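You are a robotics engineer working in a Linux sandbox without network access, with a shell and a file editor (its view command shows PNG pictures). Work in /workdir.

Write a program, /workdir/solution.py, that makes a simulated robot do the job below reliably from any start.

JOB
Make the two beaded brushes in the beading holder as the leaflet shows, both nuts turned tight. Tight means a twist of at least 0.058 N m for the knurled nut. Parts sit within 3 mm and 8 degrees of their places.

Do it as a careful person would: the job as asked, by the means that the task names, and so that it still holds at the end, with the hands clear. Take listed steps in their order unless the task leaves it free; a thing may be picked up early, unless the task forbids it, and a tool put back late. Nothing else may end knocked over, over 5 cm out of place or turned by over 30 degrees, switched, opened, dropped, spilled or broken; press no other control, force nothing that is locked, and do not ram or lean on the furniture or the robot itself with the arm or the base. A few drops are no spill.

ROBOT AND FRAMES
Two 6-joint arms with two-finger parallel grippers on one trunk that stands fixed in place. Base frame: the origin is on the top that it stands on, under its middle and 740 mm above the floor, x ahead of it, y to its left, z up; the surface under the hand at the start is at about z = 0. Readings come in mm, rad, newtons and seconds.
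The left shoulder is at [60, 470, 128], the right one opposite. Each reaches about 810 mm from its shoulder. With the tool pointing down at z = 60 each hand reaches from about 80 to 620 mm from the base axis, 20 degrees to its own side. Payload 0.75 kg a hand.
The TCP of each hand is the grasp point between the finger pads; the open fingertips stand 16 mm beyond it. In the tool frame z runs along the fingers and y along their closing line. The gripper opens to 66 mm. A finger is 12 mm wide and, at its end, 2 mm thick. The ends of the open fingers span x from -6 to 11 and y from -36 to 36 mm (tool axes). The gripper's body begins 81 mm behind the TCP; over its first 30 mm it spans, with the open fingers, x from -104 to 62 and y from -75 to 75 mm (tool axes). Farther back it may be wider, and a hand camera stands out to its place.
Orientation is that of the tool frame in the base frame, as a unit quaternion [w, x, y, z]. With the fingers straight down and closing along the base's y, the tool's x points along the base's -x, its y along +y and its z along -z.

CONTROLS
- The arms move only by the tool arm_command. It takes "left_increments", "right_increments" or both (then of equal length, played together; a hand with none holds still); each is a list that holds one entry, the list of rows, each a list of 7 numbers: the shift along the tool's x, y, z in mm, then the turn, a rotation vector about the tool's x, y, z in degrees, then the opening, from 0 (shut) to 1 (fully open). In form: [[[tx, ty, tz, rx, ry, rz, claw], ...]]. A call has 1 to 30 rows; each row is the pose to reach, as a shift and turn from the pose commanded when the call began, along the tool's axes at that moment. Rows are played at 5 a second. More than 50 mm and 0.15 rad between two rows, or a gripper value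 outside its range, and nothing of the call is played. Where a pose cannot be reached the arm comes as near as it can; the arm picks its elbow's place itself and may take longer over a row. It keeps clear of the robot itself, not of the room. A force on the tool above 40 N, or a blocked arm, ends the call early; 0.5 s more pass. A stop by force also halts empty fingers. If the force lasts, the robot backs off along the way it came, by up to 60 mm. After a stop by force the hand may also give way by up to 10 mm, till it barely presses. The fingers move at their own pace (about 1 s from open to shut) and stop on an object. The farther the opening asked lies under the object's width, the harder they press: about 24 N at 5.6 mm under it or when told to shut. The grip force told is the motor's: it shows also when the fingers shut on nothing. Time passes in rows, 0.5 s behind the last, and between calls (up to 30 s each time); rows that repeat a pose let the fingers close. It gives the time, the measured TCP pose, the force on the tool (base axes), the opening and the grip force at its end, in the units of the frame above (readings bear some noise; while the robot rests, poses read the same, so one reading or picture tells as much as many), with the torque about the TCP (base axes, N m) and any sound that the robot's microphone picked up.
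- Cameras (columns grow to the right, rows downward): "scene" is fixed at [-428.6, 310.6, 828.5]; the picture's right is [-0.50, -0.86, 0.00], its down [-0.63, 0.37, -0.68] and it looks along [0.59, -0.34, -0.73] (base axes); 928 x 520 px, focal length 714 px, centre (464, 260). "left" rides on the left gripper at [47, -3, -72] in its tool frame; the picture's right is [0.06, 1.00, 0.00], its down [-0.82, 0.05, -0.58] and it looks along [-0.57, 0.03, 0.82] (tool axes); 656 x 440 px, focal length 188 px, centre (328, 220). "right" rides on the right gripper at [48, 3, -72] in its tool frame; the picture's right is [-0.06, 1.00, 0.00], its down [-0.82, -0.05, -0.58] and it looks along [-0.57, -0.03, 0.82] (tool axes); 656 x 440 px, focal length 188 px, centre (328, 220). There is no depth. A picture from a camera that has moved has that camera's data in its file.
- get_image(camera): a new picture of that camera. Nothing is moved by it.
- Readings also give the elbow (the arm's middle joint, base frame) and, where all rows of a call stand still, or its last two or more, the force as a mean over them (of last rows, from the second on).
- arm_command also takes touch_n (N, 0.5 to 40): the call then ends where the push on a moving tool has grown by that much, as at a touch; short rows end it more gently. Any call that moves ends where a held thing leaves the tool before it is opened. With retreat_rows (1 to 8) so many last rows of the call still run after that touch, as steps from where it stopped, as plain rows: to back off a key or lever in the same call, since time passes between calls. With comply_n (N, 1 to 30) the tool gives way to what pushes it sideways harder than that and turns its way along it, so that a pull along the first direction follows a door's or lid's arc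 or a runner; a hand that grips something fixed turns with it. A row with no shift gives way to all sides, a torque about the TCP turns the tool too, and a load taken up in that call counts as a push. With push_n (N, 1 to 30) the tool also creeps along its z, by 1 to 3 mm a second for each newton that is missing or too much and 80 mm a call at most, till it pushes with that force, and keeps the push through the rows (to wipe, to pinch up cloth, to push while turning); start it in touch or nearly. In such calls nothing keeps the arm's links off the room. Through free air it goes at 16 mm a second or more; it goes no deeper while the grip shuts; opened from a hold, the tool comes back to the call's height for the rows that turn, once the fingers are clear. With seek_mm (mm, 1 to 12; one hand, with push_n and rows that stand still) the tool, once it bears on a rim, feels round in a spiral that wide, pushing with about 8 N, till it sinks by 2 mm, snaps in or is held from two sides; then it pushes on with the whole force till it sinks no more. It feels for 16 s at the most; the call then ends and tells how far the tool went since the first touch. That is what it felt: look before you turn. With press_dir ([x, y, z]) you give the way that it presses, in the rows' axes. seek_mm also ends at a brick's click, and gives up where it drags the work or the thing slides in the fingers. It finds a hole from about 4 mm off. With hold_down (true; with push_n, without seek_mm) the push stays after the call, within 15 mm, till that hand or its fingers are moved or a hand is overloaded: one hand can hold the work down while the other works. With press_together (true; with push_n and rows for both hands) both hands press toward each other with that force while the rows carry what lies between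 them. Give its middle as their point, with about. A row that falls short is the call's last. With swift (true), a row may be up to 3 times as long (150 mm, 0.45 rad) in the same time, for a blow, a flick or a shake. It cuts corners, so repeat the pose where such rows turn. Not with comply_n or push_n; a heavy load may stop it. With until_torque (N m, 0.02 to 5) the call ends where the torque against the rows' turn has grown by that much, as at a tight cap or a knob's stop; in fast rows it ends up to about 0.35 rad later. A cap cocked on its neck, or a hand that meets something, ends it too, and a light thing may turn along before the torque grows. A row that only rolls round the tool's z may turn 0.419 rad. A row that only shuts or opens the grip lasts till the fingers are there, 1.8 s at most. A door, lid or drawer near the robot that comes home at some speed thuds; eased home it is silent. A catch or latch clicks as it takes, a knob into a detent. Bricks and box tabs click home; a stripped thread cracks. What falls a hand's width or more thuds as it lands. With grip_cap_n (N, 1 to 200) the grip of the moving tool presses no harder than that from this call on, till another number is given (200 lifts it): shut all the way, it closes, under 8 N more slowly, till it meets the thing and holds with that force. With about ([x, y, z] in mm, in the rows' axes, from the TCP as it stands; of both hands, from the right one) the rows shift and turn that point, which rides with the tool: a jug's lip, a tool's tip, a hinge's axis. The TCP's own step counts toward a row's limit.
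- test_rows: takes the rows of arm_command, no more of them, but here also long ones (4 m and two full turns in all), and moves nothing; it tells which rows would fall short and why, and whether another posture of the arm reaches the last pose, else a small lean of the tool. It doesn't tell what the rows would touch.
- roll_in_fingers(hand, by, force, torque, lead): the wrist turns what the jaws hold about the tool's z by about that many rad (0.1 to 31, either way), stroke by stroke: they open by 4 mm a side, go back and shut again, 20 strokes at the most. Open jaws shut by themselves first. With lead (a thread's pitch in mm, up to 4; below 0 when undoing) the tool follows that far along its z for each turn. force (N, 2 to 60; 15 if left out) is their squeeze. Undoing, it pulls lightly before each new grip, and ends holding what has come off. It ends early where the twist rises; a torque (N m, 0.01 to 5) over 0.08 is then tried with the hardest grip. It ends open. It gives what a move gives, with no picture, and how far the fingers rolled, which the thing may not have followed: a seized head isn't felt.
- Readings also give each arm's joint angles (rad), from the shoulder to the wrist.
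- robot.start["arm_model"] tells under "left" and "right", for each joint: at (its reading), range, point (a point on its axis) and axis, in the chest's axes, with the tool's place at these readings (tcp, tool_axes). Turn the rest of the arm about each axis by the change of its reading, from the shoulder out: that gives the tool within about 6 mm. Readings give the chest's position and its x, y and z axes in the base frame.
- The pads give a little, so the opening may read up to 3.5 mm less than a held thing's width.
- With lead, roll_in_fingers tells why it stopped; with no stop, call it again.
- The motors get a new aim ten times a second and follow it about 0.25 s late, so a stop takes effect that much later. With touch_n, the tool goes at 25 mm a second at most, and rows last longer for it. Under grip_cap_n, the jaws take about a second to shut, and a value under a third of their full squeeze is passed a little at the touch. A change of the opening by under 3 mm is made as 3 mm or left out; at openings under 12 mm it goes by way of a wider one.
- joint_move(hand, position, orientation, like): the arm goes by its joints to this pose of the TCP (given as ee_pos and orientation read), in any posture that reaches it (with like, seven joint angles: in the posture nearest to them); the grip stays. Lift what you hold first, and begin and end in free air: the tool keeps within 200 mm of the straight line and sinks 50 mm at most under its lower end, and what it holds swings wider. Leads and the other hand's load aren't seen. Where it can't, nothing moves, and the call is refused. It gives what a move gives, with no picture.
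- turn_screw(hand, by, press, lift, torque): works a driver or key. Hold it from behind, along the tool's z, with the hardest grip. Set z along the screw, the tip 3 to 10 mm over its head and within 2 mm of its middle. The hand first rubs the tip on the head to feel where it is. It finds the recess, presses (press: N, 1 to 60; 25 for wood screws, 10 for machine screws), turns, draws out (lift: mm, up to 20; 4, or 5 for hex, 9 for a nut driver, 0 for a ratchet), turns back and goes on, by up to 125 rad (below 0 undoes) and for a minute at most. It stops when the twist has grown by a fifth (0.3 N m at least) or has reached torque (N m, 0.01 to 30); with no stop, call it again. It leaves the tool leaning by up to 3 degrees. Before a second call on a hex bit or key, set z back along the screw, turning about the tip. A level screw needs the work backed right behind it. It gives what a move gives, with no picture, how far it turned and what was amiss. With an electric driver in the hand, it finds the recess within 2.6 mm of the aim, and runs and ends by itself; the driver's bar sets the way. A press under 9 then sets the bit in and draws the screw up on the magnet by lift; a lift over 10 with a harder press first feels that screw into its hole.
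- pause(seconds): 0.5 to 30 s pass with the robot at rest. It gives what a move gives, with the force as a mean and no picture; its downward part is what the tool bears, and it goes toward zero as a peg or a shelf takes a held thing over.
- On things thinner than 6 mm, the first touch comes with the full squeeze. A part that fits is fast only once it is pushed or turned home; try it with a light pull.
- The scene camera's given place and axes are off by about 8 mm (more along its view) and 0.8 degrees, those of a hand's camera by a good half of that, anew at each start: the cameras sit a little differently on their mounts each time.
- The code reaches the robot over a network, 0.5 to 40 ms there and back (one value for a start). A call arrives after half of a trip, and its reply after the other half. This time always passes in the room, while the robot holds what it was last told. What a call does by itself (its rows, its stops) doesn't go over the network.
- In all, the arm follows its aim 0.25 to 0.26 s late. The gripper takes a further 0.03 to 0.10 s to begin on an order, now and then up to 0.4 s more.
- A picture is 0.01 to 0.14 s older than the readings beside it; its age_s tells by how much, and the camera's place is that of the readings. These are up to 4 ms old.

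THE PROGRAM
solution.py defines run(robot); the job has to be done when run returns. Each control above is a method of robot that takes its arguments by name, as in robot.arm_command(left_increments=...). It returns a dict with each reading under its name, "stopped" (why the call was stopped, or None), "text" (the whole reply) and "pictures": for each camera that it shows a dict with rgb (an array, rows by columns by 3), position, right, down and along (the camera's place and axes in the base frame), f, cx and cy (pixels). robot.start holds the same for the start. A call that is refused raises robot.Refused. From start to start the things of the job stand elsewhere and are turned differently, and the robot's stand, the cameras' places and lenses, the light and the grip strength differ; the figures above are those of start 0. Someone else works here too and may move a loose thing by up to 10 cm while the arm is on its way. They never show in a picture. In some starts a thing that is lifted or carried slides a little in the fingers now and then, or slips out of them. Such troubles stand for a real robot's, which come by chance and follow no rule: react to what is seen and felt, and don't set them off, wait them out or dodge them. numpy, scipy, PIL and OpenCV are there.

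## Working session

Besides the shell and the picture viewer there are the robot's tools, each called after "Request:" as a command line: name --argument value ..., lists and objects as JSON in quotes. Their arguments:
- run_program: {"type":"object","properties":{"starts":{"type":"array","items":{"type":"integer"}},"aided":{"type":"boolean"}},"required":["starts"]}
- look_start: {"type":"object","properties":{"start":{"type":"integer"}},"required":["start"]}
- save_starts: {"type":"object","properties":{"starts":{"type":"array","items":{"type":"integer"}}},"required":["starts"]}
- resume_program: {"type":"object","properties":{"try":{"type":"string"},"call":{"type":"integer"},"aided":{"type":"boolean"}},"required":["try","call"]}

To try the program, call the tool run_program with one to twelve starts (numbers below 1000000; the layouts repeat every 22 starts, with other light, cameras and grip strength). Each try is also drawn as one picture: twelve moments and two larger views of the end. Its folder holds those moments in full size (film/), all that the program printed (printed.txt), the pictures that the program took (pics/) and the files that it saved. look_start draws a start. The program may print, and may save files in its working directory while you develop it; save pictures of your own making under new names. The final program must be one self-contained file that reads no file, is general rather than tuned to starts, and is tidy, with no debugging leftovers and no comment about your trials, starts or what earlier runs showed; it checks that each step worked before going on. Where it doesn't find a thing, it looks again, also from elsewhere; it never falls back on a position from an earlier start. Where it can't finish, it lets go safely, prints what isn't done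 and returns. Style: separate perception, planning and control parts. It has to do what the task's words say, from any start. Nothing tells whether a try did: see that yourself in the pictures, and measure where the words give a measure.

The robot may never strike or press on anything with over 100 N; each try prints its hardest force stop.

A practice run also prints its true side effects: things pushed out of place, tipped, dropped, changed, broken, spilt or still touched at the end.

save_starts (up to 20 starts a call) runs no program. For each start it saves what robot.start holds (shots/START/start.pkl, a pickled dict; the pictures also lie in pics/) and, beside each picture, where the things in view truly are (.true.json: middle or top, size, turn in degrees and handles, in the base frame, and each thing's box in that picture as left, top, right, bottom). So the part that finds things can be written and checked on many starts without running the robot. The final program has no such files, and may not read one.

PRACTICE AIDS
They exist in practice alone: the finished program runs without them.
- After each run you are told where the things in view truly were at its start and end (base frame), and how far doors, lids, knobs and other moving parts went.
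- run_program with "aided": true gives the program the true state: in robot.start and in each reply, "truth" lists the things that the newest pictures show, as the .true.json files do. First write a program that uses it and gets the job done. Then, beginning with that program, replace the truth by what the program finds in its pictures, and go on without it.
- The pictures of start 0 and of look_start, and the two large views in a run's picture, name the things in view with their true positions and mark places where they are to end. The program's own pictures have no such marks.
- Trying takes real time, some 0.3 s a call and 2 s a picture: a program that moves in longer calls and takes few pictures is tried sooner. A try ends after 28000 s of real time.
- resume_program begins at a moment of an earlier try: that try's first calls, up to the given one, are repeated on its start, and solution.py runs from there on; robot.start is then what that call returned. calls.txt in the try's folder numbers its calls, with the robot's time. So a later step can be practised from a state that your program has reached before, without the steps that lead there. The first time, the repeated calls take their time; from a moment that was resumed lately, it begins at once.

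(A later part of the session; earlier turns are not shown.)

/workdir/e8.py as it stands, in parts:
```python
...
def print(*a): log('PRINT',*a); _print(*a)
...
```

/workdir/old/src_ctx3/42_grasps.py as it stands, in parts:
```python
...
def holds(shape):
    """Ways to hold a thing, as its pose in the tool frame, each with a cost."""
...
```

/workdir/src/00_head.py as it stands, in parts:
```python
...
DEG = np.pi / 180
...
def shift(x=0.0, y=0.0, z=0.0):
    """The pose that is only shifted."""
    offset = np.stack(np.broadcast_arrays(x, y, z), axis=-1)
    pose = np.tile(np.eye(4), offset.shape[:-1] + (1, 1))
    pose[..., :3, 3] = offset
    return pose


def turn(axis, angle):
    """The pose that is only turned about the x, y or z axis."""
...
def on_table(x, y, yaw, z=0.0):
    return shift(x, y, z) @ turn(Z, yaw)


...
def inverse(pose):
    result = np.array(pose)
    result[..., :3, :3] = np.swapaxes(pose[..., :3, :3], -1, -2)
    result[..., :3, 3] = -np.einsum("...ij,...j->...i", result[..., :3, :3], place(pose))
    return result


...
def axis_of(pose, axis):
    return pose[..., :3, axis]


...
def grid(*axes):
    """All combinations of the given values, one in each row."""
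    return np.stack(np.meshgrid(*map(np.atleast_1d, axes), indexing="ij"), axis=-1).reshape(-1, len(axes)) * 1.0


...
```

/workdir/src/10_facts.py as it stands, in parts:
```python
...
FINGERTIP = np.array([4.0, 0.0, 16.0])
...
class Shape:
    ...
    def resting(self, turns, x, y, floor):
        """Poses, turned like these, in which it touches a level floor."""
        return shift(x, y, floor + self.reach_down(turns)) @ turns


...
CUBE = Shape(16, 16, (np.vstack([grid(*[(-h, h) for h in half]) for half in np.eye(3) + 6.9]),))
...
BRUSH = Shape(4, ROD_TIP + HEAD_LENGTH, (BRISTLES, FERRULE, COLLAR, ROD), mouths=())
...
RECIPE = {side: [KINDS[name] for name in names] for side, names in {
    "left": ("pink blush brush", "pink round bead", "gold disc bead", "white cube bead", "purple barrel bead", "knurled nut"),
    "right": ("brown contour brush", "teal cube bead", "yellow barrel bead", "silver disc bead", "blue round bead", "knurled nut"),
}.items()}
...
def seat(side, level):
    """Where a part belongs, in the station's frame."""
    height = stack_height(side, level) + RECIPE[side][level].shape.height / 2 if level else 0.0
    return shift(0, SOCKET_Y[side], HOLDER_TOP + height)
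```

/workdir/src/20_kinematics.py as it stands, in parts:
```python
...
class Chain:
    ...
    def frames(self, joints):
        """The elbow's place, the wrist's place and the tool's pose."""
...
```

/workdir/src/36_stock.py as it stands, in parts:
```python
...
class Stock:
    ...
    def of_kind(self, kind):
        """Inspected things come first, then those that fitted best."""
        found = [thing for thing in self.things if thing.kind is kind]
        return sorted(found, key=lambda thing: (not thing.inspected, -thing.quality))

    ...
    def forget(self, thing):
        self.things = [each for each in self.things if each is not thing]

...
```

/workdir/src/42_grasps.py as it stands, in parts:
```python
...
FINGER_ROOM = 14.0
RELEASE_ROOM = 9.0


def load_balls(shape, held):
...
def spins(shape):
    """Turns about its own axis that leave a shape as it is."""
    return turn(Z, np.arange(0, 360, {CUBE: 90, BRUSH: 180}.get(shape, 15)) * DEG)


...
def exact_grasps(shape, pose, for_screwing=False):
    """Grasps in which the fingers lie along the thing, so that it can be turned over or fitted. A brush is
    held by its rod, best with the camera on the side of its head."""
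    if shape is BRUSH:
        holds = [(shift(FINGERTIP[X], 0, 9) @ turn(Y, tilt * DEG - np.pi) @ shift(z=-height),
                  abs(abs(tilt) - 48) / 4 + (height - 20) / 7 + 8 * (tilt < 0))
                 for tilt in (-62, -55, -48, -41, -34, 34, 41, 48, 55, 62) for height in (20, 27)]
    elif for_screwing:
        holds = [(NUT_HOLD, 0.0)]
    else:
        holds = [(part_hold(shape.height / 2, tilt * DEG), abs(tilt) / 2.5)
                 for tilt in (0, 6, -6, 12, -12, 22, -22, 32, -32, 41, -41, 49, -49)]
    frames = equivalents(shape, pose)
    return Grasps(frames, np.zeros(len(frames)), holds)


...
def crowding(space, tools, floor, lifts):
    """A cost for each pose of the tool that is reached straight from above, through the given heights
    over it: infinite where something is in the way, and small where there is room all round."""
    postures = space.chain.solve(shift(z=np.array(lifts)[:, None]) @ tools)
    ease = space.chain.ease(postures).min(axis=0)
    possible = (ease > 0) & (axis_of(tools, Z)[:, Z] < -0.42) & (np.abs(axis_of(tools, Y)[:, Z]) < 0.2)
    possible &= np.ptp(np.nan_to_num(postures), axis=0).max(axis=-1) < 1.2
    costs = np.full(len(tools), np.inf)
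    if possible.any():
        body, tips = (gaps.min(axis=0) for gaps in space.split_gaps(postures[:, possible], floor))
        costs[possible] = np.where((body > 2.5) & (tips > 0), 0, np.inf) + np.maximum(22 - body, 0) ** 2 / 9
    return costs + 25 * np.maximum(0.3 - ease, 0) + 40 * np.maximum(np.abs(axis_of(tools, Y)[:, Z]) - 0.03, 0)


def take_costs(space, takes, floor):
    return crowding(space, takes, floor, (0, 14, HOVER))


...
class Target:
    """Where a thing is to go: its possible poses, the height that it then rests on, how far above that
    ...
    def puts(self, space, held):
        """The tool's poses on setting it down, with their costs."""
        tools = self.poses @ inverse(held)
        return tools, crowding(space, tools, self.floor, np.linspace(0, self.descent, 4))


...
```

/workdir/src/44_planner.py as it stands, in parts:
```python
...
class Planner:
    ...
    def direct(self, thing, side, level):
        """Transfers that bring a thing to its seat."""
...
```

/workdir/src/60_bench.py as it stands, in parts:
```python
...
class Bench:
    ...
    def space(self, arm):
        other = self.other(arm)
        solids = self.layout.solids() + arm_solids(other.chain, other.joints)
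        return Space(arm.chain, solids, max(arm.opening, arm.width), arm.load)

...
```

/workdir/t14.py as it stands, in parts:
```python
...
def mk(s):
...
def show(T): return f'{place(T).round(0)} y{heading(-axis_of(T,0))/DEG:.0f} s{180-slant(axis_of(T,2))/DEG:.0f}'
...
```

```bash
        """Turns on in small steps; tells whether the twist has got to its aim."""
        self.regrip(-1.0)
        twists = []
        for _ in range(22):
            self.arm.roll(self.FINE_STEP)
            twists.append(self.arm.twist() - friction)
            if len(twists) > 2 and np.mean(twists[-3:]) > self.AIMED_TWIST:
                return True
        return False

    def run(self):
        arm, above = self.arm, shift(z=HOVER)
        arm.opening = NUT.width + RELEASE_ROOM + 2
        self.bench.go(arm, arm.chain.solve(above @ self.tool_at(0.0)))
        friction = self.friction()
        arm.glide(self.tool_at(arm.wrist), 0.3)
        try:
            for _ in range(12):
                if self.run_down() and self.tighten(friction):
                    arm.roll(-SOCKET_PLAY - self.AIMED_TWIST / WRIST_STIFFNESS, 0.1)
                    return
            raise Trouble("the nut doesn't get tight")
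        finally:
            arm.grip(NUT.width + RELEASE_ROOM + 2)
            arm.glide(above @ arm.tool)
E
cat > src/68_job.py <<'E'
# ======================================================================================================
# JOB: the leaflet's steps
# ======================================================================================================

class Job:
    ATTEMPTS = 10

    def __init__(self, robot):
        self.bench, self.finder = Bench(robot), None
        self.to_do = list(STEPS)

    @property
    def layout(self):
        return self.bench.layout

    def run(self):
        self.prepare()
        self.build()

    def prepare(self):
        self.finder = Finder(self.bench, self.bench.survey())
        self.clear_round_holder()

    def build(self):
        while self.to_do:
            self.do_step(*self.to_do[0])
            self.to_do.pop(0)

    def clear_round_holder(self):
        """Moves the parts to a roomier place that the rods would hem in."""
        while self.finder.search(radius=140):
            pass
        steps = {RECIPE[side][level]: (side, level) for side, level in STEPS if level}
        for seen in list(self.layout.stock.things):
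            if seen.kind in steps and seen in self.layout.stock.things and self.bench.planner.is_hemmed_in(seen):
                thing = self.finder.inspect(seen)
                if thing and thing.kind in steps and self.bench.planner.is_hemmed_in(thing):
                    self.move(thing, self.bench.planner.relays(thing, *steps[thing.kind], self.finder.coverage.shown), None)

    def move(self, thing, transfers, step):
        """Carries out the first of the transfers; tells whether the thing may have got to its seat."""
        if not transfers:
            self.layout.stock.forget(thing)
            return False
        handling, side = Handling(self.bench, self.finder, thing, transfers[0]), transfers[0].target.side
        try:
            handling.take()
            if side:
                handling.mount(*step)
            else:
                handling.set_down()
            return side is not None
        except Trouble as trouble:
            print(f"Trouble with the {thing.kind.name}: {trouble}")
            was_taken, spot = handling.origin is not None, place(handling.arm.tool)
            was_lost = isinstance(trouble, Lost) or (was_taken and not handling.is_holding)
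            if was_lost:
                self.finder.miss(spot)
            else:
                self.bench.planner.shunned.append(transfers[0].take)
            handling.back_off()
            return was_taken and was_lost and side is not None and length((spot - place(self.layout.seat(*step)))[:2]) < 40

    def do_step(self, side, level):
        kind, self.bench.planner.shunned = RECIPE[side][level], []
        for _ in range(self.ATTEMPTS):
            thing = self.finder.locate(kind)
            if self.move(thing, self.bench.planner.moves(thing, side, level, self.finder.coverage.shown), (side, level)):
                arm = min(self.bench.arms.values(), key=self.bench.is_parked)
                self.layout.levels[side] = level + 1
                match = self.finder.mounted(side, level, arm.look())
                if match:
                    if kind.shape is NUT:
                        Screwing(self.bench, side, level).run()
                    return
                self.layout.levels[side] = level
                self.finder.miss(place(self.layout.seat(side, level)))
        raise Trouble(f"the {kind.name} can't be brought to its place")

    def finish(self):
        for arm in sorted(self.bench.arms.values(), key=self.bench.is_parked):
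            self.bench.park(arm)


def run(robot):
    job = Job(robot)
    try:
        job.run()
        job.finish()
        print("Both brushes are made.")
    except (Trouble, robot.Refused) as trouble:
        print(f"Giving up: {trouble}.")
        print("Not done: " + ", ".join(f"{RECIPE[side][level].name} ({side})" for side, level in job.to_do))
E
python - <<'E'
p='/workdir/src/00_head.py'; s=open(p).read()
s=s.replace('''    """A step has not worked."""
''','''    """A step has not worked."""


class Missing(Trouble):
    """A part can't be found."""
''')
open(p,'w').write(s)
p='/workdir/src/40_paths.py'; s=open(p).read()
s=s.replace('''FINGER_BALLS = finger_balls()
''','''NO_LOAD = np.zeros((0, 4))
FINGER_BALLS = finger_balls()
''').replace("field(default_factory=lambda: np.zeros((0, 4)))","field(default_factory=NO_LOAD.copy)")
open(p,'w').write(s)
p='/workdir/src/50_control.py'; s=open(p).read()
s=s.replace('''        self.opening = self.width
''','''        self.opening, self.load = self.width, NO_LOAD
''')
open(p,'w').write(s)
p='/workdir/src/10_facts.py'; s=open(p).read()
s=s.replace('''THREAD_PITCH = 0.7
TIGHT_TWIST = 0.058
''','''TIGHT_TWIST = 0.058
WRIST_STIFFNESS = 1.2
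''')
open(p,'w').write(s)
p='/workdir/src/38_layout.py'; s=open(p).read()
s=s.replace('''    def mark(self, spot, radius, seen):''','''    @property
    def shown(self):
        return self.cells[self.ever_seen]

    def mark(self, spot, radius, seen):''')
s=s.replace('''        self.seen = np.zeros(len(self.cells), bool)
''','''        self.seen, self.ever_seen = np.zeros((2, len(self.cells)), bool)
''').replace('''        self.seen |= shown
''','''        self.seen |= shown
        self.ever_seen |= shown
''')
open(p,'w').write(s)
p='/workdir/src/60_bench.py'; s=open(p).read()
s=s.replace('''    def find_furniture(self):''','''    def rise(self, arm):
        """Draws the hand straight up until it has room, or as far as that helps."""
        lifts = shift(z=np.arange(0, 101, 10.0)) @ arm.tool
        room = self.space(arm).clearance(arm.chain.solve(lifts))
        arm.glide(lifts[np.argmax(np.minimum(room, 35))], 0.3, learn=False)

    def find_furniture(self):''')
open(p,'w').write(s)
p='/workdir/src/44_planner.py'; s=open(p).read()
s=s.replace('''    def is_hemmed_in(self, thing):''','''    def refuge(self, hand, kind, held, tool, cells):
        """A target on the table for a thing that is held and can't go on, in whatever way it may lie."""
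        shape, yaws = kind.shape, turn(Z, np.arange(0, 360, 15) * DEG)
        thing, space = Thing(kind, tool @ held, 0.0, 0.0), self.space(hand, shape.width + RELEASE_ROOM)
        as_held = turn(Y, np.pi) @ shift(*-place(held)) @ held
        for turns in (yaws @ BRUSH_LYING if shape is BRUSH else yaws, yaws @ as_held):
            for spot in self.staging_spots(thing, thing.middle, cells):
                target = Target(shape.resting(turns, spot[X], spot[Y], 0.0), 0.0, HOVER)
                if np.isfinite(target.puts(space, held)[1].min()):
                    return target
        raise Trouble(f"there is no place to put the {kind.name} down")

    def screwing_arm(self, side, level):
        """The arm that is most at ease upright over a nut, and a pose of its tool round the nut."""
        tools = self.layout.seat(side, level) @ spins(NUT) @ inverse(NUT_HOLD)
        hand = max(self.chains, key=lambda name: self.chains[name].ease(self.chains[name].solve(tools)).max())
        return hand, tools[0]

    def is_hemmed_in(self, thing):''')
open(p,'w').write(s)
p='/workdir/src/42_grasps.py'; s=open(p).read()
s=s.replace('''def exact_grasps(''','''NUT_HOLD = part_hold(NUT.height / 2, 0.0, along=0.0)


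def as_gripped(planned, measured):
    """The pose in which the shut fingers hold a thing that lies so between the open ones: they centre
    it, and square it as planned, but leave its pitch."""
    pitch = gap(inverse(planned), inverse(measured))[3 + Y]
    return shift(measured[X, 3], planned[Y, 3], measured[Z, 3]) @ turn(Y, -pitch) @ shift(*-place(planned)) @ planned


def exact_grasps(''').replace("holds = [(part_hold(shape.height / 2, 0.0, along=0.0), 0.0)]","holds = [(NUT_HOLD, 0.0)]")
open(p,'w').write(s)
p='/workdir/src/34_parts.py'; s=open(p).read()
a=s.index('def find_held')
s=s[:a]+'''def is_certain(match, view_count):
    """Whether a match needs no further view: standing beads show at once, all else takes more."""
    if match is None or match.outline < 0.45:
        return False
    if match.kind.shape is BRUSH:
        return True
    return is_upright(match.kind, match.pose) and match.bore > 0.3 and view_count > (match.kind.shape is NUT)


def find_again(view, kind, pose, floor):
    """The match of a thing that should lie as it did; None if it doesn't."""
    match = refit([view], kind, pose, floor)
    return match if match.outline > 0.3 and tint_share([view], kind, match.pose) > 0.15 else None


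def fit_held(view, kind, guess):
    spread = (3, 1, 3, 0.02, 0.1, 0.02) if kind.shape is BRUSH else (3, 0.4, 3, 0.01, 0.1, 0.01)
    return fit_shape([view], kind, guess, spread, None, (8, 5, 3, 2))


def find_held(view, kind, guess):
    """The pose of a held thing, which may slide and pivot between the fingers; all is in the tool frame."""
    fit_held(view, kind, guess)
    return guess


def find_mounted(view, kind, pose):
    """The match of a part at its seat; None if it isn't there."""
    if tint_share([view], kind, pose, piece=2 * (kind.shape is BRUSH)) < 0.3:
        return None
    return fit_shape([view], kind, pose, (1, 1, 1, 0.003, 0.003, 0.2))
'''
open(p,'w').write(s)
p='/workdir/src/36_stock.py'; s=open(p).read()
s=s.replace('''    @property
    def solids(self):''','''    @property
    def mark(self):
        """The place at which its first tint shows."""
        return carry(self.pose, [BRISTLES_MIDDLE * UP * (self.kind.shape is BRUSH)])[0]

    @property
    def solids(self):''')
s=s.replace('''def sightings(view, station, solids):
    """The sightings in a picture, less those that lie on or behind any of the solids."""
    for tint in sorted({kind.tint for kind in KINDS.values()}):''','''def sightings(view, station, solids, tints=tuple(sorted({kind.tint for kind in KINDS.values()}))):
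    """The sightings in a picture, less those that lie on or behind any of the solids."""
    for tint in tints:''')
s=s.replace('''@dataclass
class Stock:''','''def spot_of(view, tint, spot, station, solids):
    """The place of the sighting of a tint that is nearest to a spot, and whether there is one near by."""
    near = [each.spot for each in sightings(view, station, solids, [tint]) if length(each.spot - spot) < 28]
    return min(near, key=lambda each: length(each - spot), default=spot), bool(near)


@dataclass
class Stock:''')
s=s.replace('''    things: list = field(default_factory=list)
''','''    things: list = field(default_factory=list)
    refuted: list = field(default_factory=list)
''').replace('''"""The loose things as they were last seen."""''','''"""The loose things as they were last seen, and the tints and places at which a close look found none."""''')
s=s.replace('''    def forget(self, thing):''','''    def at(self, pose):
        return next((thing for thing in self.things if thing.pose is pose), None)

    def forget(self, thing):''')
s=s.replace('''        refuted = []
''','''        refuted = 2 * self.refuted
''').replace('''sum(each.tint == sighting.tint and length(each.spot - sighting.spot) < 12 for each in refuted) > 1''','''sum(tint == sighting.tint and length(spot - sighting.spot) < 12 for tint, spot in refuted) > 1''').replace("refuted.append(sighting)","refuted.append((sighting.tint, sighting.spot))")
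open(p,'w').write(s)
E
cat > e8.py <<'E'
def show(T): return f'{place(T).round(1)} yaw {heading(-axis_of(T,0))/DEG:.0f} slant {180-slant(axis_of(T,2))/DEG:.0f}'
def g6(a,b): return (gap(a,b)*[1,1,1,57.3,57.3,57.3]).round(1)
def cur():
    for c in _D.calls[::-1]:
        if c[0]=='get_image' : return c[2].get('truth') or []
    return []
def tru(kind,p,far=60):
    c=carry(p,[UP*8.5*(kind.shape is BRUSH)])[0]; T=[t for t in cur() if t['name'] in KINDS and length(c-t['centre'])<far]
    if not T: return 'no truth'
    t=min(T,key=lambda t:length(c-t['centre'])+8*(t['name']!=kind.name))
    return ('' if t['name']==kind.name else 'WRONG '+t['name'])+f" true-est {(t['centre']-c).round(1)} yaw {t['yaw']:.0f}/{heading(axis_of(p,0))/DEG:.0f} tilt {t['tilt']}/{slant(axis_of(p,2))/DEG:.0f}"
def ms(m): return 'None' if m is None else f'{m.kind.name} {place(m.pose).round(1)} o {m.outline:.2f} b {m.bore:.2f} {tru(m.kind,m.pose)}'
G=globals()
def _insp(r,f,t):
    note('inspect',thing=t,result=copy(r)); log('inspect',t.kind.name,place(t.pose).round(),'->',r and f'{r.kind.name} {place(r.pose).round(1)} q {r.quality:.2f} {tru(r.kind,r.pose)}')
_wrap(Finder,'inspect',_insp)
_wrap(Finder,'search',lambda r,f,radius=0: log('search',r,f.focus.round(),f.coverage.seen.mean().round(2)))
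_wrap(Finder,'__init__',lambda r,f,*a: log('stock',[(t.kind.name,place(t.pose).round().tolist(),round(float(t.quality),2)) for t in f.stock.things]))
def _again(r,v,k,p,fl): note('again',thing=k,pose=p,floor=fl,match=r); log('again',ms(r),r and g6(p,r.pose))
_wrap(G,'find_again',_again)
def _held(r,v,k,g):
    a=_D.arm; note('held',thing=k,guess=g,match=r,tool=a.tool); log('held',g6(shift(*place(g)),r.pose@inverse(g)@shift(*place(g))),f'o {r.outline:.2f} b {r.bore:.2f} w',a.width,'blind:',tru(k,a.tool@g))
_wrap(G,'fit_held',_held)
_wrap(Arm,'look',lambda r,a:setattr(_D,'arm',a))
def _mounted(r,v,k,p): note('mounted',thing=k,pose=p,match=r); log('mounted',ms(r),'share',tint_share([v],k,p,2*(k.shape is BRUSH)).round(2),tru(k,p))
_wrap(G,'find_mounted',_mounted)
_wrap(Handling,'__init__',lambda r,h,b,f,t,tr: log('==',t.kind.name,tr.hand,f'cost {tr.cost:.0f}',tr.target.side,'take',show(tr.take),'put',show(tr.put)))
_wrap(Arm,'grip',lambda r,a,o,**k: log('grip',round(o,1),r) if o==0 else None)
def _glide(r,a,goal,speed=.4,learn=True,**k):
    if not learn: log('  glide',place(goal)[2].round(1),'miss',a.miss(goal).round(1))
_wrap(Arm,'glide',_glide)
def _roll(r,a,ang,per_row=.4,**k):
    if abs(ang)>.1: log('  roll',round(ang,2),'wrist',a.wrist.round(2),'twist',a.twist().round(2))
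    else: _D.tw.append(round(float(a.twist()),2))
_D.tw=[]
_wrap(Arm,'roll',_roll)
def _tw(r,*a): log('twists',r,_D.tw); _D.tw=[]
_wrap(Screwing,'friction',_tw); _wrap(Screwing,'tighten',_tw)
def _scr(r,s):
    s.arm.look(); log('after screwing',[(t['name'][:6],t['centre'],t['yaw']) for t in cur() if t['name'] in KINDS and t['centre'][2]>60])
_wrap(Screwing,'run',_scr)
_wrap(Job,'prepare',lambda r,j: checkpoint(j,'prep'))
_old_step=Job.do_step
def _step(j,side,level):
    checkpoint(j,f'{side}{level}'); _old_step(j,side,level)
Job.do_step=_step
_print=print
def print(*a): log('PRINT',*a); _print(*a)
def dev_main(robot):
    if 'RESUME' not in G: return _real_run(robot)
    job=restore(RESUME); job.build(); job.finish()
E
python build.py e8.py && cat > t14.py <<'E'
from load import *
import time
class R: pass
def mk(s):
    r=R(); r.start=pickle.load(open(f'/workdir/shots/{s}/start.pkl','rb')); b=Bench(r); T=truth0(s)
    br={t['name']:t for t in T}; a,c=np.array(br['pink blush brush']['centre']),np.array(br['brown contour brush']['centre'])
    yaw=heading(a-c)-np.pi/2; station=on_table(*a[:2],yaw)@shift(-7,197)
    l=br.get('leaflet'); leaflet=inverse(station)@on_table(*l['centre'][:2],l['yaw']*DEG+np.pi/2) if l else shift(315,-24)
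    L=b.layout=Layout(station,leaflet,[a.chain.shoulder for a in b.arms.values()]); b.planner=Planner(L,{n:a.chain for n,a in b.arms.items()})
    for t in T:
        if t['name'] in KINDS:
            k=KINDS[t['name']]; p=on_table(*t['centre'][:2],t['yaw']*DEG,t['centre'][2])@turn(Y,t['tilt']*DEG*(k.shape is not BRUSH))
            if k.shape is BRUSH: p=station@CRADLES[int('brown' in k.name)]
            if not any(length(place(p)-place(x.pose))<5 for x in L.stock.things): L.stock.things.append(Thing(k,p,1,100))
    return b
def show(T): return f'{place(T).round(0)} y{heading(-axis_of(T,0))/DEG:.0f} s{180-slant(axis_of(T,2))/DEG:.0f}'
if __name__=='__main__':
  for s in map(int,sys.argv[1:]) if sys.argv[1:] else range(22):
    b=mk(s); L=b.layout; P=b.planner; cells=Coverage(L).cells; t0=time.time(); out=[]
    steps={RECIPE[side][level]:(side,level) for side,level in STEPS if level}
    for t in list(L.stock.things):
        if t.kind in steps and P.is_hemmed_in(t):
            m=P.relays(t,*steps[t.kind],cells); print(s,'  pre',t.kind.name,place(t.pose),m and (m[0].hand,round(m[0].cost),show(m[0].take),show(m[0].put)))
            if m: t.pose=m[0].put@m[0].held
    for side,level in STEPS:
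        c=L.stock.of_kind(RECIPE[side][level])
        for k in range(4 if c else 0):
            t=c[0]; m=P.moves(t,side,level,cells)
            if not m: print(s,'  NONE',t.kind.name,place(t.pose)); break
            if m[0].cost>25 : print(s,'  ',t.kind.name,m[0].hand,round(m[0].cost),m[0].target.side,show(m[0].take),show(m[0].put))
            out.append(round(m[0].cost))
            if m[0].target.side: L.stock.forget(t); break
            t.pose=m[0].put@m[0].held
        L.levels[side]=level+1
    print(s,out,round(time.time()-t0))
E
(python t14.py 0 1 2 3 4 5 > v/p1.txt 2>&1 &  python t14.py 8 9 10 11 14 18 21 > v/p2.txt 2>&1; wait); cat v/p1.txt v/p2.txt
```

```text
2641 lines
0   pre pink round bead [213. -39.   9.] ('right', 55, '[213. -39.  20.] y178 s22', '[ -20. -160.   20.] y-165 s22')
0    pink blush brush right 35 None [ 191. -247.   32.] y-0 s28 [ -47. -257.   23.] y60 s21
0 [35, 4, 9, 0, 15, 0, 0, 8, 0, 9, 0, 12] 16
1    pink blush brush right 40 None [ 198. -147.   32.] y-0 s28 [ 17. 151.  23.] y-60 s21
1    knurled nut right 25 None [ 230. -312.   19.] y134 s0 [297.  22.  18.] y150 s0
1 [40, 4, 14, 0, 5, 0, 0, 0, 0, 12, 4, 25, 0] 6
2   pre blue round bead [94. 47.  9.] ('left', 39, '[98. 47. 19.] y-3 s0', '[303.  42.  19.] y30 s0')
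2    pink blush brush right 37 None [ 191. -147.   32.] y-0 s28 [-133.   97.   23.] y-120 s21
2    knurled nut right 32 None [  28. -265.   18.] y47 s12 [300.  74.  18.] y-90 s12
2 [37, 3, 14, 3, 0, 0, 1, 6, 0, 0, 0, 32, 0, 0] 6
3   pre purple barrel bead [ 79. 334.   8.] ('left', 122, '[ 83. 329.  17.] y-53 s17', '[307. 278.  17.] y-15 s17')
3    purple barrel bead left 59 None [310. 279.  13.] y-5 s41 [416. 238.  20.] y30 s49
3 [14, 9, 4, 9, 0, 17, 3, 11, 59, 0, 9, 0, 0] 26
4    teal cube bead left 30 right [ 79. 331.  17.] y-75 s22 [165. -84.  89.] y90 s22
4 [14, 9, 0, 30, 16, 9, 5, 0, 15, 9, 0, 0] 4
5    white cube bead left 113 None [244. 148.  18.] y15 s0 [363. 162.  18.] y30 s0
5    white cube bead left 113 None [363. 162.  18.] y30 s0 [323. 202.  18.] y30 s0
5    white cube bead left 113 None [323. 202.  18.] y30 s0 [363. 162.  18.] y30 s0
5    white cube bead left 113 None [363. 162.  18.] y30 s0 [323. 202.  18.] y30 s0
5 [20, 17, 1, 15, 1, 3, 113, 113, 113, 113, 11, 3, 9, 0, 0] 50
8   pre teal cube bead [91. 25.  8.] ('right', 60, '[97. 24. 18.] y-8 s10', '[ -54. -219.   18.] y15 s10')
8 [14, 9, 2, 0, 6, 1, 0, 1, 0, 9, 0, 4] 31
9    knurled nut right 37 None [ 191. -437.   18.] y13 s22 [  35. -195.   17.] y135 s22
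9 [14, 9, 0, 13, 0, 0, 6, 9, 9, 0, 37, 0] 4
10   NONE silver disc bead [79. -5.  5.]
10 [14, 9, 0, 14, 0, 1, 3, 0, 10, 0] 21
11   pre blue round bead [99.  2.  9.] ('right', 74, '[104.   2.  19.] y-0 s5', '[  25. -159.   19.] y15 s5')
11    knurled nut right 44 None [ 38. -78.  18.] y-81 s22 [  27. -164.   17.] y-30 s22
11 [14, 9, 3, 13, 0, 1, 9, 8, 0, 0, 44, 0, 19] 30
14    pink blush brush left 35 None [109. 147.  32.] y-180 s28 [337. -67.  23.] y150 s21
14    knurled nut left 36 None [133. 350.  18.] y-62 s22 [287.   2.  17.] y15 s22
14 [35, 2, 11, 0, 0, 20, 0, 0, 0, 0, 36, 0, 0] 4
18   pre white cube bead [ 97. -21.   8.] ('left', 71, '[102. -20.  18.] y7 s5', '[283. 203.  18.] y45 s5')
18    pink blush brush right 41 None [ 192. -147.   31.] y-0 s35 [-100.  120.   22.] y-135 s28
18    knurled nut right 37 None [ 26. -84.  18.] y-55 s22 [ 24. 153.  17.] y-60 s22
18 [41, 1, 14, 7, 0, 0, 0, 0, 0, 6, 10, 37, 0, 20] 19
21   pre teal cube bead [143.  72.   8.] ('left', 124, '[142.  69.  19.] y-105 s5', '[260.  77.  19.] y-90 s5')
21    teal cube bead left 83 None [254.  82.  19.] y-16 s49 [263.  -9.  14.] y75 s41
21    white cube bead left 72 None [196. 149.  15.] y88 s41 [-26. 162.  19.] y-15 s49
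21    purple barrel bead left 41 left [68. 54. 18.] y101 s22 [111.  -2. 134.] y120 s22
21 [11, 10, 6, 83, 0, 0, 0, 72, 0, 8, 41, 1, 22, 1] 23
```

```bash
cd /workdir && cat > t15.py <<'E'
from t14 import *
for s in (0,1,2,14,18):
    b=mk(s); L=b.layout; P=b.planner; t=L.stock.of_kind(RECIPE['left'][0])[0]
    if s==0: L.stock.forget(L.stock.of_kind(RECIPE['left'][1])[0])
    m=P.direct(t,'left',0); print(s,[(x.hand,round(x.cost),show(x.take),show(x.put)) for x in m[:2]])
    g=exact_grasps(BRUSH,t.pose); tg=Target(L.seat('left',0)@spins(BRUSH),72,79,'left')
    for hand in P.chains:
      sp=P.space(hand,18,t)
      for h,c in g.holds[::2]:
        tc=take_costs(sp,g.frames@inverse(h),5.2); pc=tg.puts(sp,h)[1]
        if np.isfinite(tc.min()) or np.isfinite(pc.min()): print('   ',hand,round(np.arctan2(h[0,2],-h[2,2])/DEG),round(c),tc.round(),pc.round())
E
python t15.py; python -c "
from t14 import *
b=mk(0); print(b.arms['left'].chain.limits)"
```

```text
0 []
    left -34 4 [inf inf] [0. 0.]
    left -41 2 [inf inf] [11.  2.]
    left -48 0 [inf inf] [inf  3.]
    right 62 12 [inf  1.] [inf inf]
    right 55 10 [inf  5.] [inf inf]
    right 48 8 [inf 10.] [inf inf]
    right 41 10 [inf 19.] [inf inf]
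    right -34 4 [inf inf] [0. 0.]
    right -41 2 [inf inf] [11.  1.]
    right -48 0 [inf inf] [inf  2.]
    right -55 2 [38. inf] [inf inf]
    right -62 4 [ 3. inf] [inf inf]
1 []
    left 62 12 [inf inf] [7. 4.]
    left 55 10 [inf inf] [2. 0.]
    left 48 8 [inf inf] [0. 0.]
    left 41 10 [inf inf] [0. 0.]
    left 34 12 [inf inf] [0. 0.]
    left -34 4 [inf inf] [0. 0.]
    left -41 2 [inf inf] [0. 0.]
    left -48 0 [inf inf] [0. 0.]
    left -55 2 [inf inf] [0. 2.]
    left -62 4 [inf inf] [1. 4.]
    right 62 12 [inf  1.] [inf inf]
    right 55 10 [inf  5.] [inf inf]
    right 48 8 [inf 10.] [inf inf]
    right 41 10 [inf 18.] [inf inf]
    right 34 12 [inf 26.] [inf inf]
    right -41 2 [25. inf] [inf inf]
    right -48 0 [16. inf] [inf inf]
    right -55 2 [ 8. inf] [inf inf]
    right -62 4 [ 3. inf] [inf inf]
2 []
    left 62 12 [inf inf] [7. 4.]
    left 55 10 [inf inf] [2. 0.]
    left 48 8 [inf inf] [0. 0.]
    left 41 10 [inf inf] [0. 0.]
    left 34 12 [inf inf] [0. 0.]
    left -34 4 [inf inf] [0. 0.]
    left -41 2 [inf inf] [0. 0.]
    left -48 0 [inf inf] [0. 0.]
    left -55 2 [inf inf] [0. 2.]
    left -62 4 [inf inf] [1. 4.]
    right 62 12 [inf  1.] [inf inf]
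    right 55 10 [inf  5.] [inf inf]
    right 48 8 [inf 10.] [inf inf]
    right 41 10 [inf 18.] [inf inf]
    right -55 2 [37. inf] [inf inf]
    right -62 4 [ 3. inf] [inf inf]
14 []
    left 62 12 [inf  1.] [inf inf]
    left 55 10 [inf  5.] [inf inf]
    left 48 8 [inf 10.] [inf inf]
    left 41 10 [inf 18.] [inf inf]
    left 34 12 [inf 34.] [inf inf]
    left -41 2 [25. inf] [inf inf]
    left -48 0 [16. inf] [inf inf]
    left -55 2 [ 8. inf] [inf inf]
    left -62 4 [ 3. inf] [inf inf]
    right 62 12 [inf inf] [inf  5.]
    right 55 10 [inf inf] [26.  0.]
    right 48 8 [inf inf] [1. 0.]
    right 41 10 [inf inf] [0. 0.]
    right 34 12 [inf inf] [0. 0.]
    right -34 4 [inf inf] [0. 0.]
    right -41 2 [inf inf] [0. 0.]
    right -48 0 [inf inf] [0. 0.]
    right -55 2 [inf inf] [0. 0.]
    right -62 4 [inf inf] [ 2. 10.]
18 []
    left 62 12 [inf inf] [7. 4.]
    left 55 10 [inf inf] [2. 0.]
    left 48 8 [inf inf] [0. 0.]
    left 41 10 [inf inf] [0. 0.]
    left 34 12 [inf inf] [0. 0.]
    left -34 4 [inf inf] [0. 0.]
    left -41 2 [inf inf] [0. 0.]
    left -48 0 [inf inf] [0. 0.]
    left -55 2 [inf inf] [0. 2.]
    left -62 4 [inf inf] [1. 4.]
    right 62 12 [inf  1.] [inf inf]
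    right 55 10 [inf  5.] [inf inf]
    right 48 8 [inf 10.] [inf inf]
    right 41 10 [inf 18.] [inf inf]
    right 34 12 [inf 26.] [inf inf]
    right -41 2 [25. inf] [inf inf]
    right -48 0 [16. inf] [inf inf]
    right -55 2 [ 8. inf] [inf inf]
    right -62 4 [ 3. inf] [inf inf]
[[-3.05 -1.82  0.03 -3.05 -1.83 -3.05]
 [ 3.05  1.22  3.11  3.05  2.2   3.05]]
```

```bash
cd /workdir && python - <<'E'
p='/workdir/src/42_grasps.py'; s=open(p).read()
s=s.replace('''        holds = [(shift(FINGERTIP[X], 0, 9) @ turn(Y, tilt * DEG - np.pi) @ shift(z=-height),
                  abs(abs(tilt) - 48) / 4 + (height - 20) / 7 + 8 * (tilt < 0))
                 for tilt in (-62, -55, -48, -41, -34, 34, 41, 48, 55, 62) for height in (20, 27)]
''','''        holds = [(shift(FINGERTIP[X], 0, 9) @ turn(Y, tilt * DEG - np.pi) @ shift(z=-ROD_GRIP) @ turn(Z, roll * DEG),
                  abs(abs(tilt) - 48) / 4 + 8 * (tilt < 0))
                 for tilt, roll in grid((-62, -55, -48, -41, -34, 34, 41, 48, 55, 62), (0, 9, -9, 17, -17, 24, -24))]
''').replace('''RELEASE_ROOM = 9.0
''','''RELEASE_ROOM = 9.0
ROD_GRIP = 23.0
''').replace("(np.abs(axis_of(tools, Y)[:, Z]) < 0.2)","(np.abs(axis_of(tools, Y)[:, Z]) < 0.42)").replace("40 * np.maximum(np.abs(axis_of(tools, Y)[:, Z]) - 0.03, 0)","25 * np.abs(axis_of(tools, Y)[:, Z])")
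open(p,'w').write(s)
E
cat > t15.py <<'E'
from t14 import *
for s in range(22):
    b=mk(s); L=b.layout; P=b.planner
    if s==0: L.stock.forget(L.stock.of_kind(RECIPE['left'][1])[0])
    o=[]
    for side in RECIPE:
        t=L.stock.of_kind(RECIPE[side][0])[0]; m=P.direct(t,side,0); L.levels[side]=1; L.stock.forget(t)
        o+=[(x.hand,round(x.cost),show(x.take)[-10:],show(x.put)[-10:]) for x in m[:1]] or [None]
    print(s,o)
b=mk(5); L=b.layout; P=b.planner; t=L.stock.of_kind(RECIPE['left'][3])[0]; print(t.pose)
for pos in ((244,148),(300,220)):
  for yaw in (0,30,60,90,120,150):
    t.pose=on_table(*pos,yaw*DEG,8)@turn(Y,np.pi/2); g=exact_grasps(CUBE,t.pose); sp=P.space('left',30,t)
    tg=Target(CUBE.resting(turn(Z,np.arange(0,360,15)*DEG),300,220,0),0,42)
    print(pos,yaw,[(round(take_costs(sp,g.frames@inverse(h),0).min(),0),round(tg.puts(sp,h)[1].min(),0)) for h,c in g.holds[-6:]].__repr__().replace('np.float64',''))
E
python t15.py
```

```text
0 [('right', 24, '.] y12 s36', '.] y24 s62'), ('right', 8, '.] y-0 s28', '.] y-0 s62')]
1 [('right', 24, '] y-12 s36', '] y156 s62'), ('right', 13, '.] y-0 s28', '] y180 s62')]
2 [('right', 24, '] y-12 s36', '] y156 s62'), ('right', 13, '.] y-0 s28', '] y180 s62')]
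3 [('right', 13, '.] y-0 s28', '] y180 s62'), ('right', 8, '.] y-0 s28', '.] y-0 s62')]
4 [('right', 13, '.] y-0 s28', '] y180 s62'), ('right', 8, '.] y-0 s28', '.] y-0 s62')]
5 [('right', 20, '] y180 s35', '.] y-0 s55'), ('right', 17, '] y180 s28', '] y180 s62')]
6 [('right', 13, '.] y-0 s28', '] y180 s62'), ('right', 8, '.] y-0 s28', '.] y-0 s62')]
7 [('right', 14, '.] y-5 s29', '] y171 s62'), ('right', 8, '.] y-0 s28', '.] y-0 s62')]
8 [('right', 13, '.] y-0 s28', '] y180 s62'), ('right', 8, '.] y-0 s28', '.] y-0 s62')]
9 [('right', 13, '.] y-0 s28', '] y180 s62'), ('right', 8, '.] y-0 s28', '.] y-0 s62')]
10 [('right', 13, '.] y-0 s28', '] y180 s62'), ('right', 8, '.] y-0 s28', '.] y-0 s62')]
11 [('right', 13, '.] y-0 s28', '] y180 s62'), ('right', 8, '.] y-0 s28', '.] y-0 s62')]
12 [('right', 13, '.] y-0 s28', '] y180 s62'), ('right', 8, '.] y-0 s28', '.] y-0 s62')]
13 [('right', 37, '] y-12 s36', '] y156 s62'), ('right', 16, '.] y-0 s35', '] y180 s55')]
14 [('left', 21, ' y-168 s36', ' y-156 s62'), ('left', 11, ' y-180 s28', ' y-180 s62')]
15 [('right', 13, '.] y-0 s28', '] y180 s62'), ('right', 13, '2.] y5 s29', '8.] y9 s62')]
16 [('right', 13, '.] y-0 s28', '] y180 s62'), ('right', 8, '.] y-0 s28', '.] y-0 s62')]
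17 [('right', 17, '.] y-5 s29', '] y171 s62'), ('right', 12, '.] y-0 s28', '] y180 s62')]
18 [('right', 24, '] y-12 s36', '] y156 s62'), ('right', 13, '.] y-0 s28', '] y180 s62')]
19 [('right', 39, '] y160 s47', '] y-24 s48'), ('right', 20, '.] y-0 s28', '] y180 s62')]
20 [('right', 13, '.] y-0 s28', '] y180 s62'), ('right', 8, '.] y-0 s28', '.] y-0 s62')]
21 [('right', 10, '.] y-0 s28', '] y180 s62'), ('right', 9, '.] y-0 s28', '] y180 s62')]
[[ -0.    -0.97  -0.22 240.  ]
 [  0.    -0.22   0.97 147.  ]
 [ -1.     0.     0.     8.  ]
 [  0.     0.     0.     1.  ]]
(244, 148) 0 [((inf), (0.0)), ((inf), (0.0)), ((inf), (0.0)), ((inf), (8.0)), ((inf), (3.0)), ((38.0), (inf))]
(244, 148) 30 [((inf), (0.0)), ((inf), (0.0)), ((inf), (0.0)), ((inf), (8.0)), ((inf), (3.0)), ((34.0), (inf))]
(244, 148) 60 [((inf), (0.0)), ((inf), (0.0)), ((inf), (0.0)), ((5.0), (8.0)), ((8.0), (3.0)), ((5.0), (inf))]
(244, 148) 90 [((inf), (0.0)), ((inf), (0.0)), ((inf), (0.0)), ((35.0), (8.0)), ((33.0), (3.0)), ((30.0), (inf))]
(244, 148) 120 [((inf), (0.0)), ((inf), (0.0)), ((inf), (0.0)), ((inf), (8.0)), ((inf), (3.0)), ((inf), (inf))]
(244, 148) 150 [((inf), (0.0)), ((inf), (0.0)), ((inf), (0.0)), ((26.0), (8.0)), ((inf), (3.0)), ((10.0), (inf))]
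(300, 220) 0 [((inf), (0.0)), ((inf), (0.0)), ((inf), (0.0)), ((4.0), (8.0)), ((8.0), (3.0)), ((0.0), (inf))]
(300, 220) 30 [((inf), (0.0)), ((inf), (0.0)), ((inf), (0.0)), ((3.0), (8.0)), ((8.0), (3.0)), ((0.0), (inf))]
(300, 220) 60 [((inf), (0.0)), ((inf), (0.0)), ((inf), (0.0)), ((3.0), (8.0)), ((8.0), (3.0)), ((0.0), (inf))]
(300, 220) 90 [((inf), (0.0)), ((inf), (0.0)), ((inf), (0.0)), ((3.0), (8.0)), ((8.0), (3.0)), ((0.0), (inf))]
(300, 220) 120 [((inf), (0.0)), ((inf), (0.0)), ((inf), (0.0)), ((inf), (8.0)), ((16.0), (3.0)), ((inf), (inf))]
(300, 220) 150 [((inf), (0.0)), ((inf), (0.0)), ((inf), (0.0)), ((inf), (8.0)), ((8.0), (3.0)), ((inf), (inf))]
```

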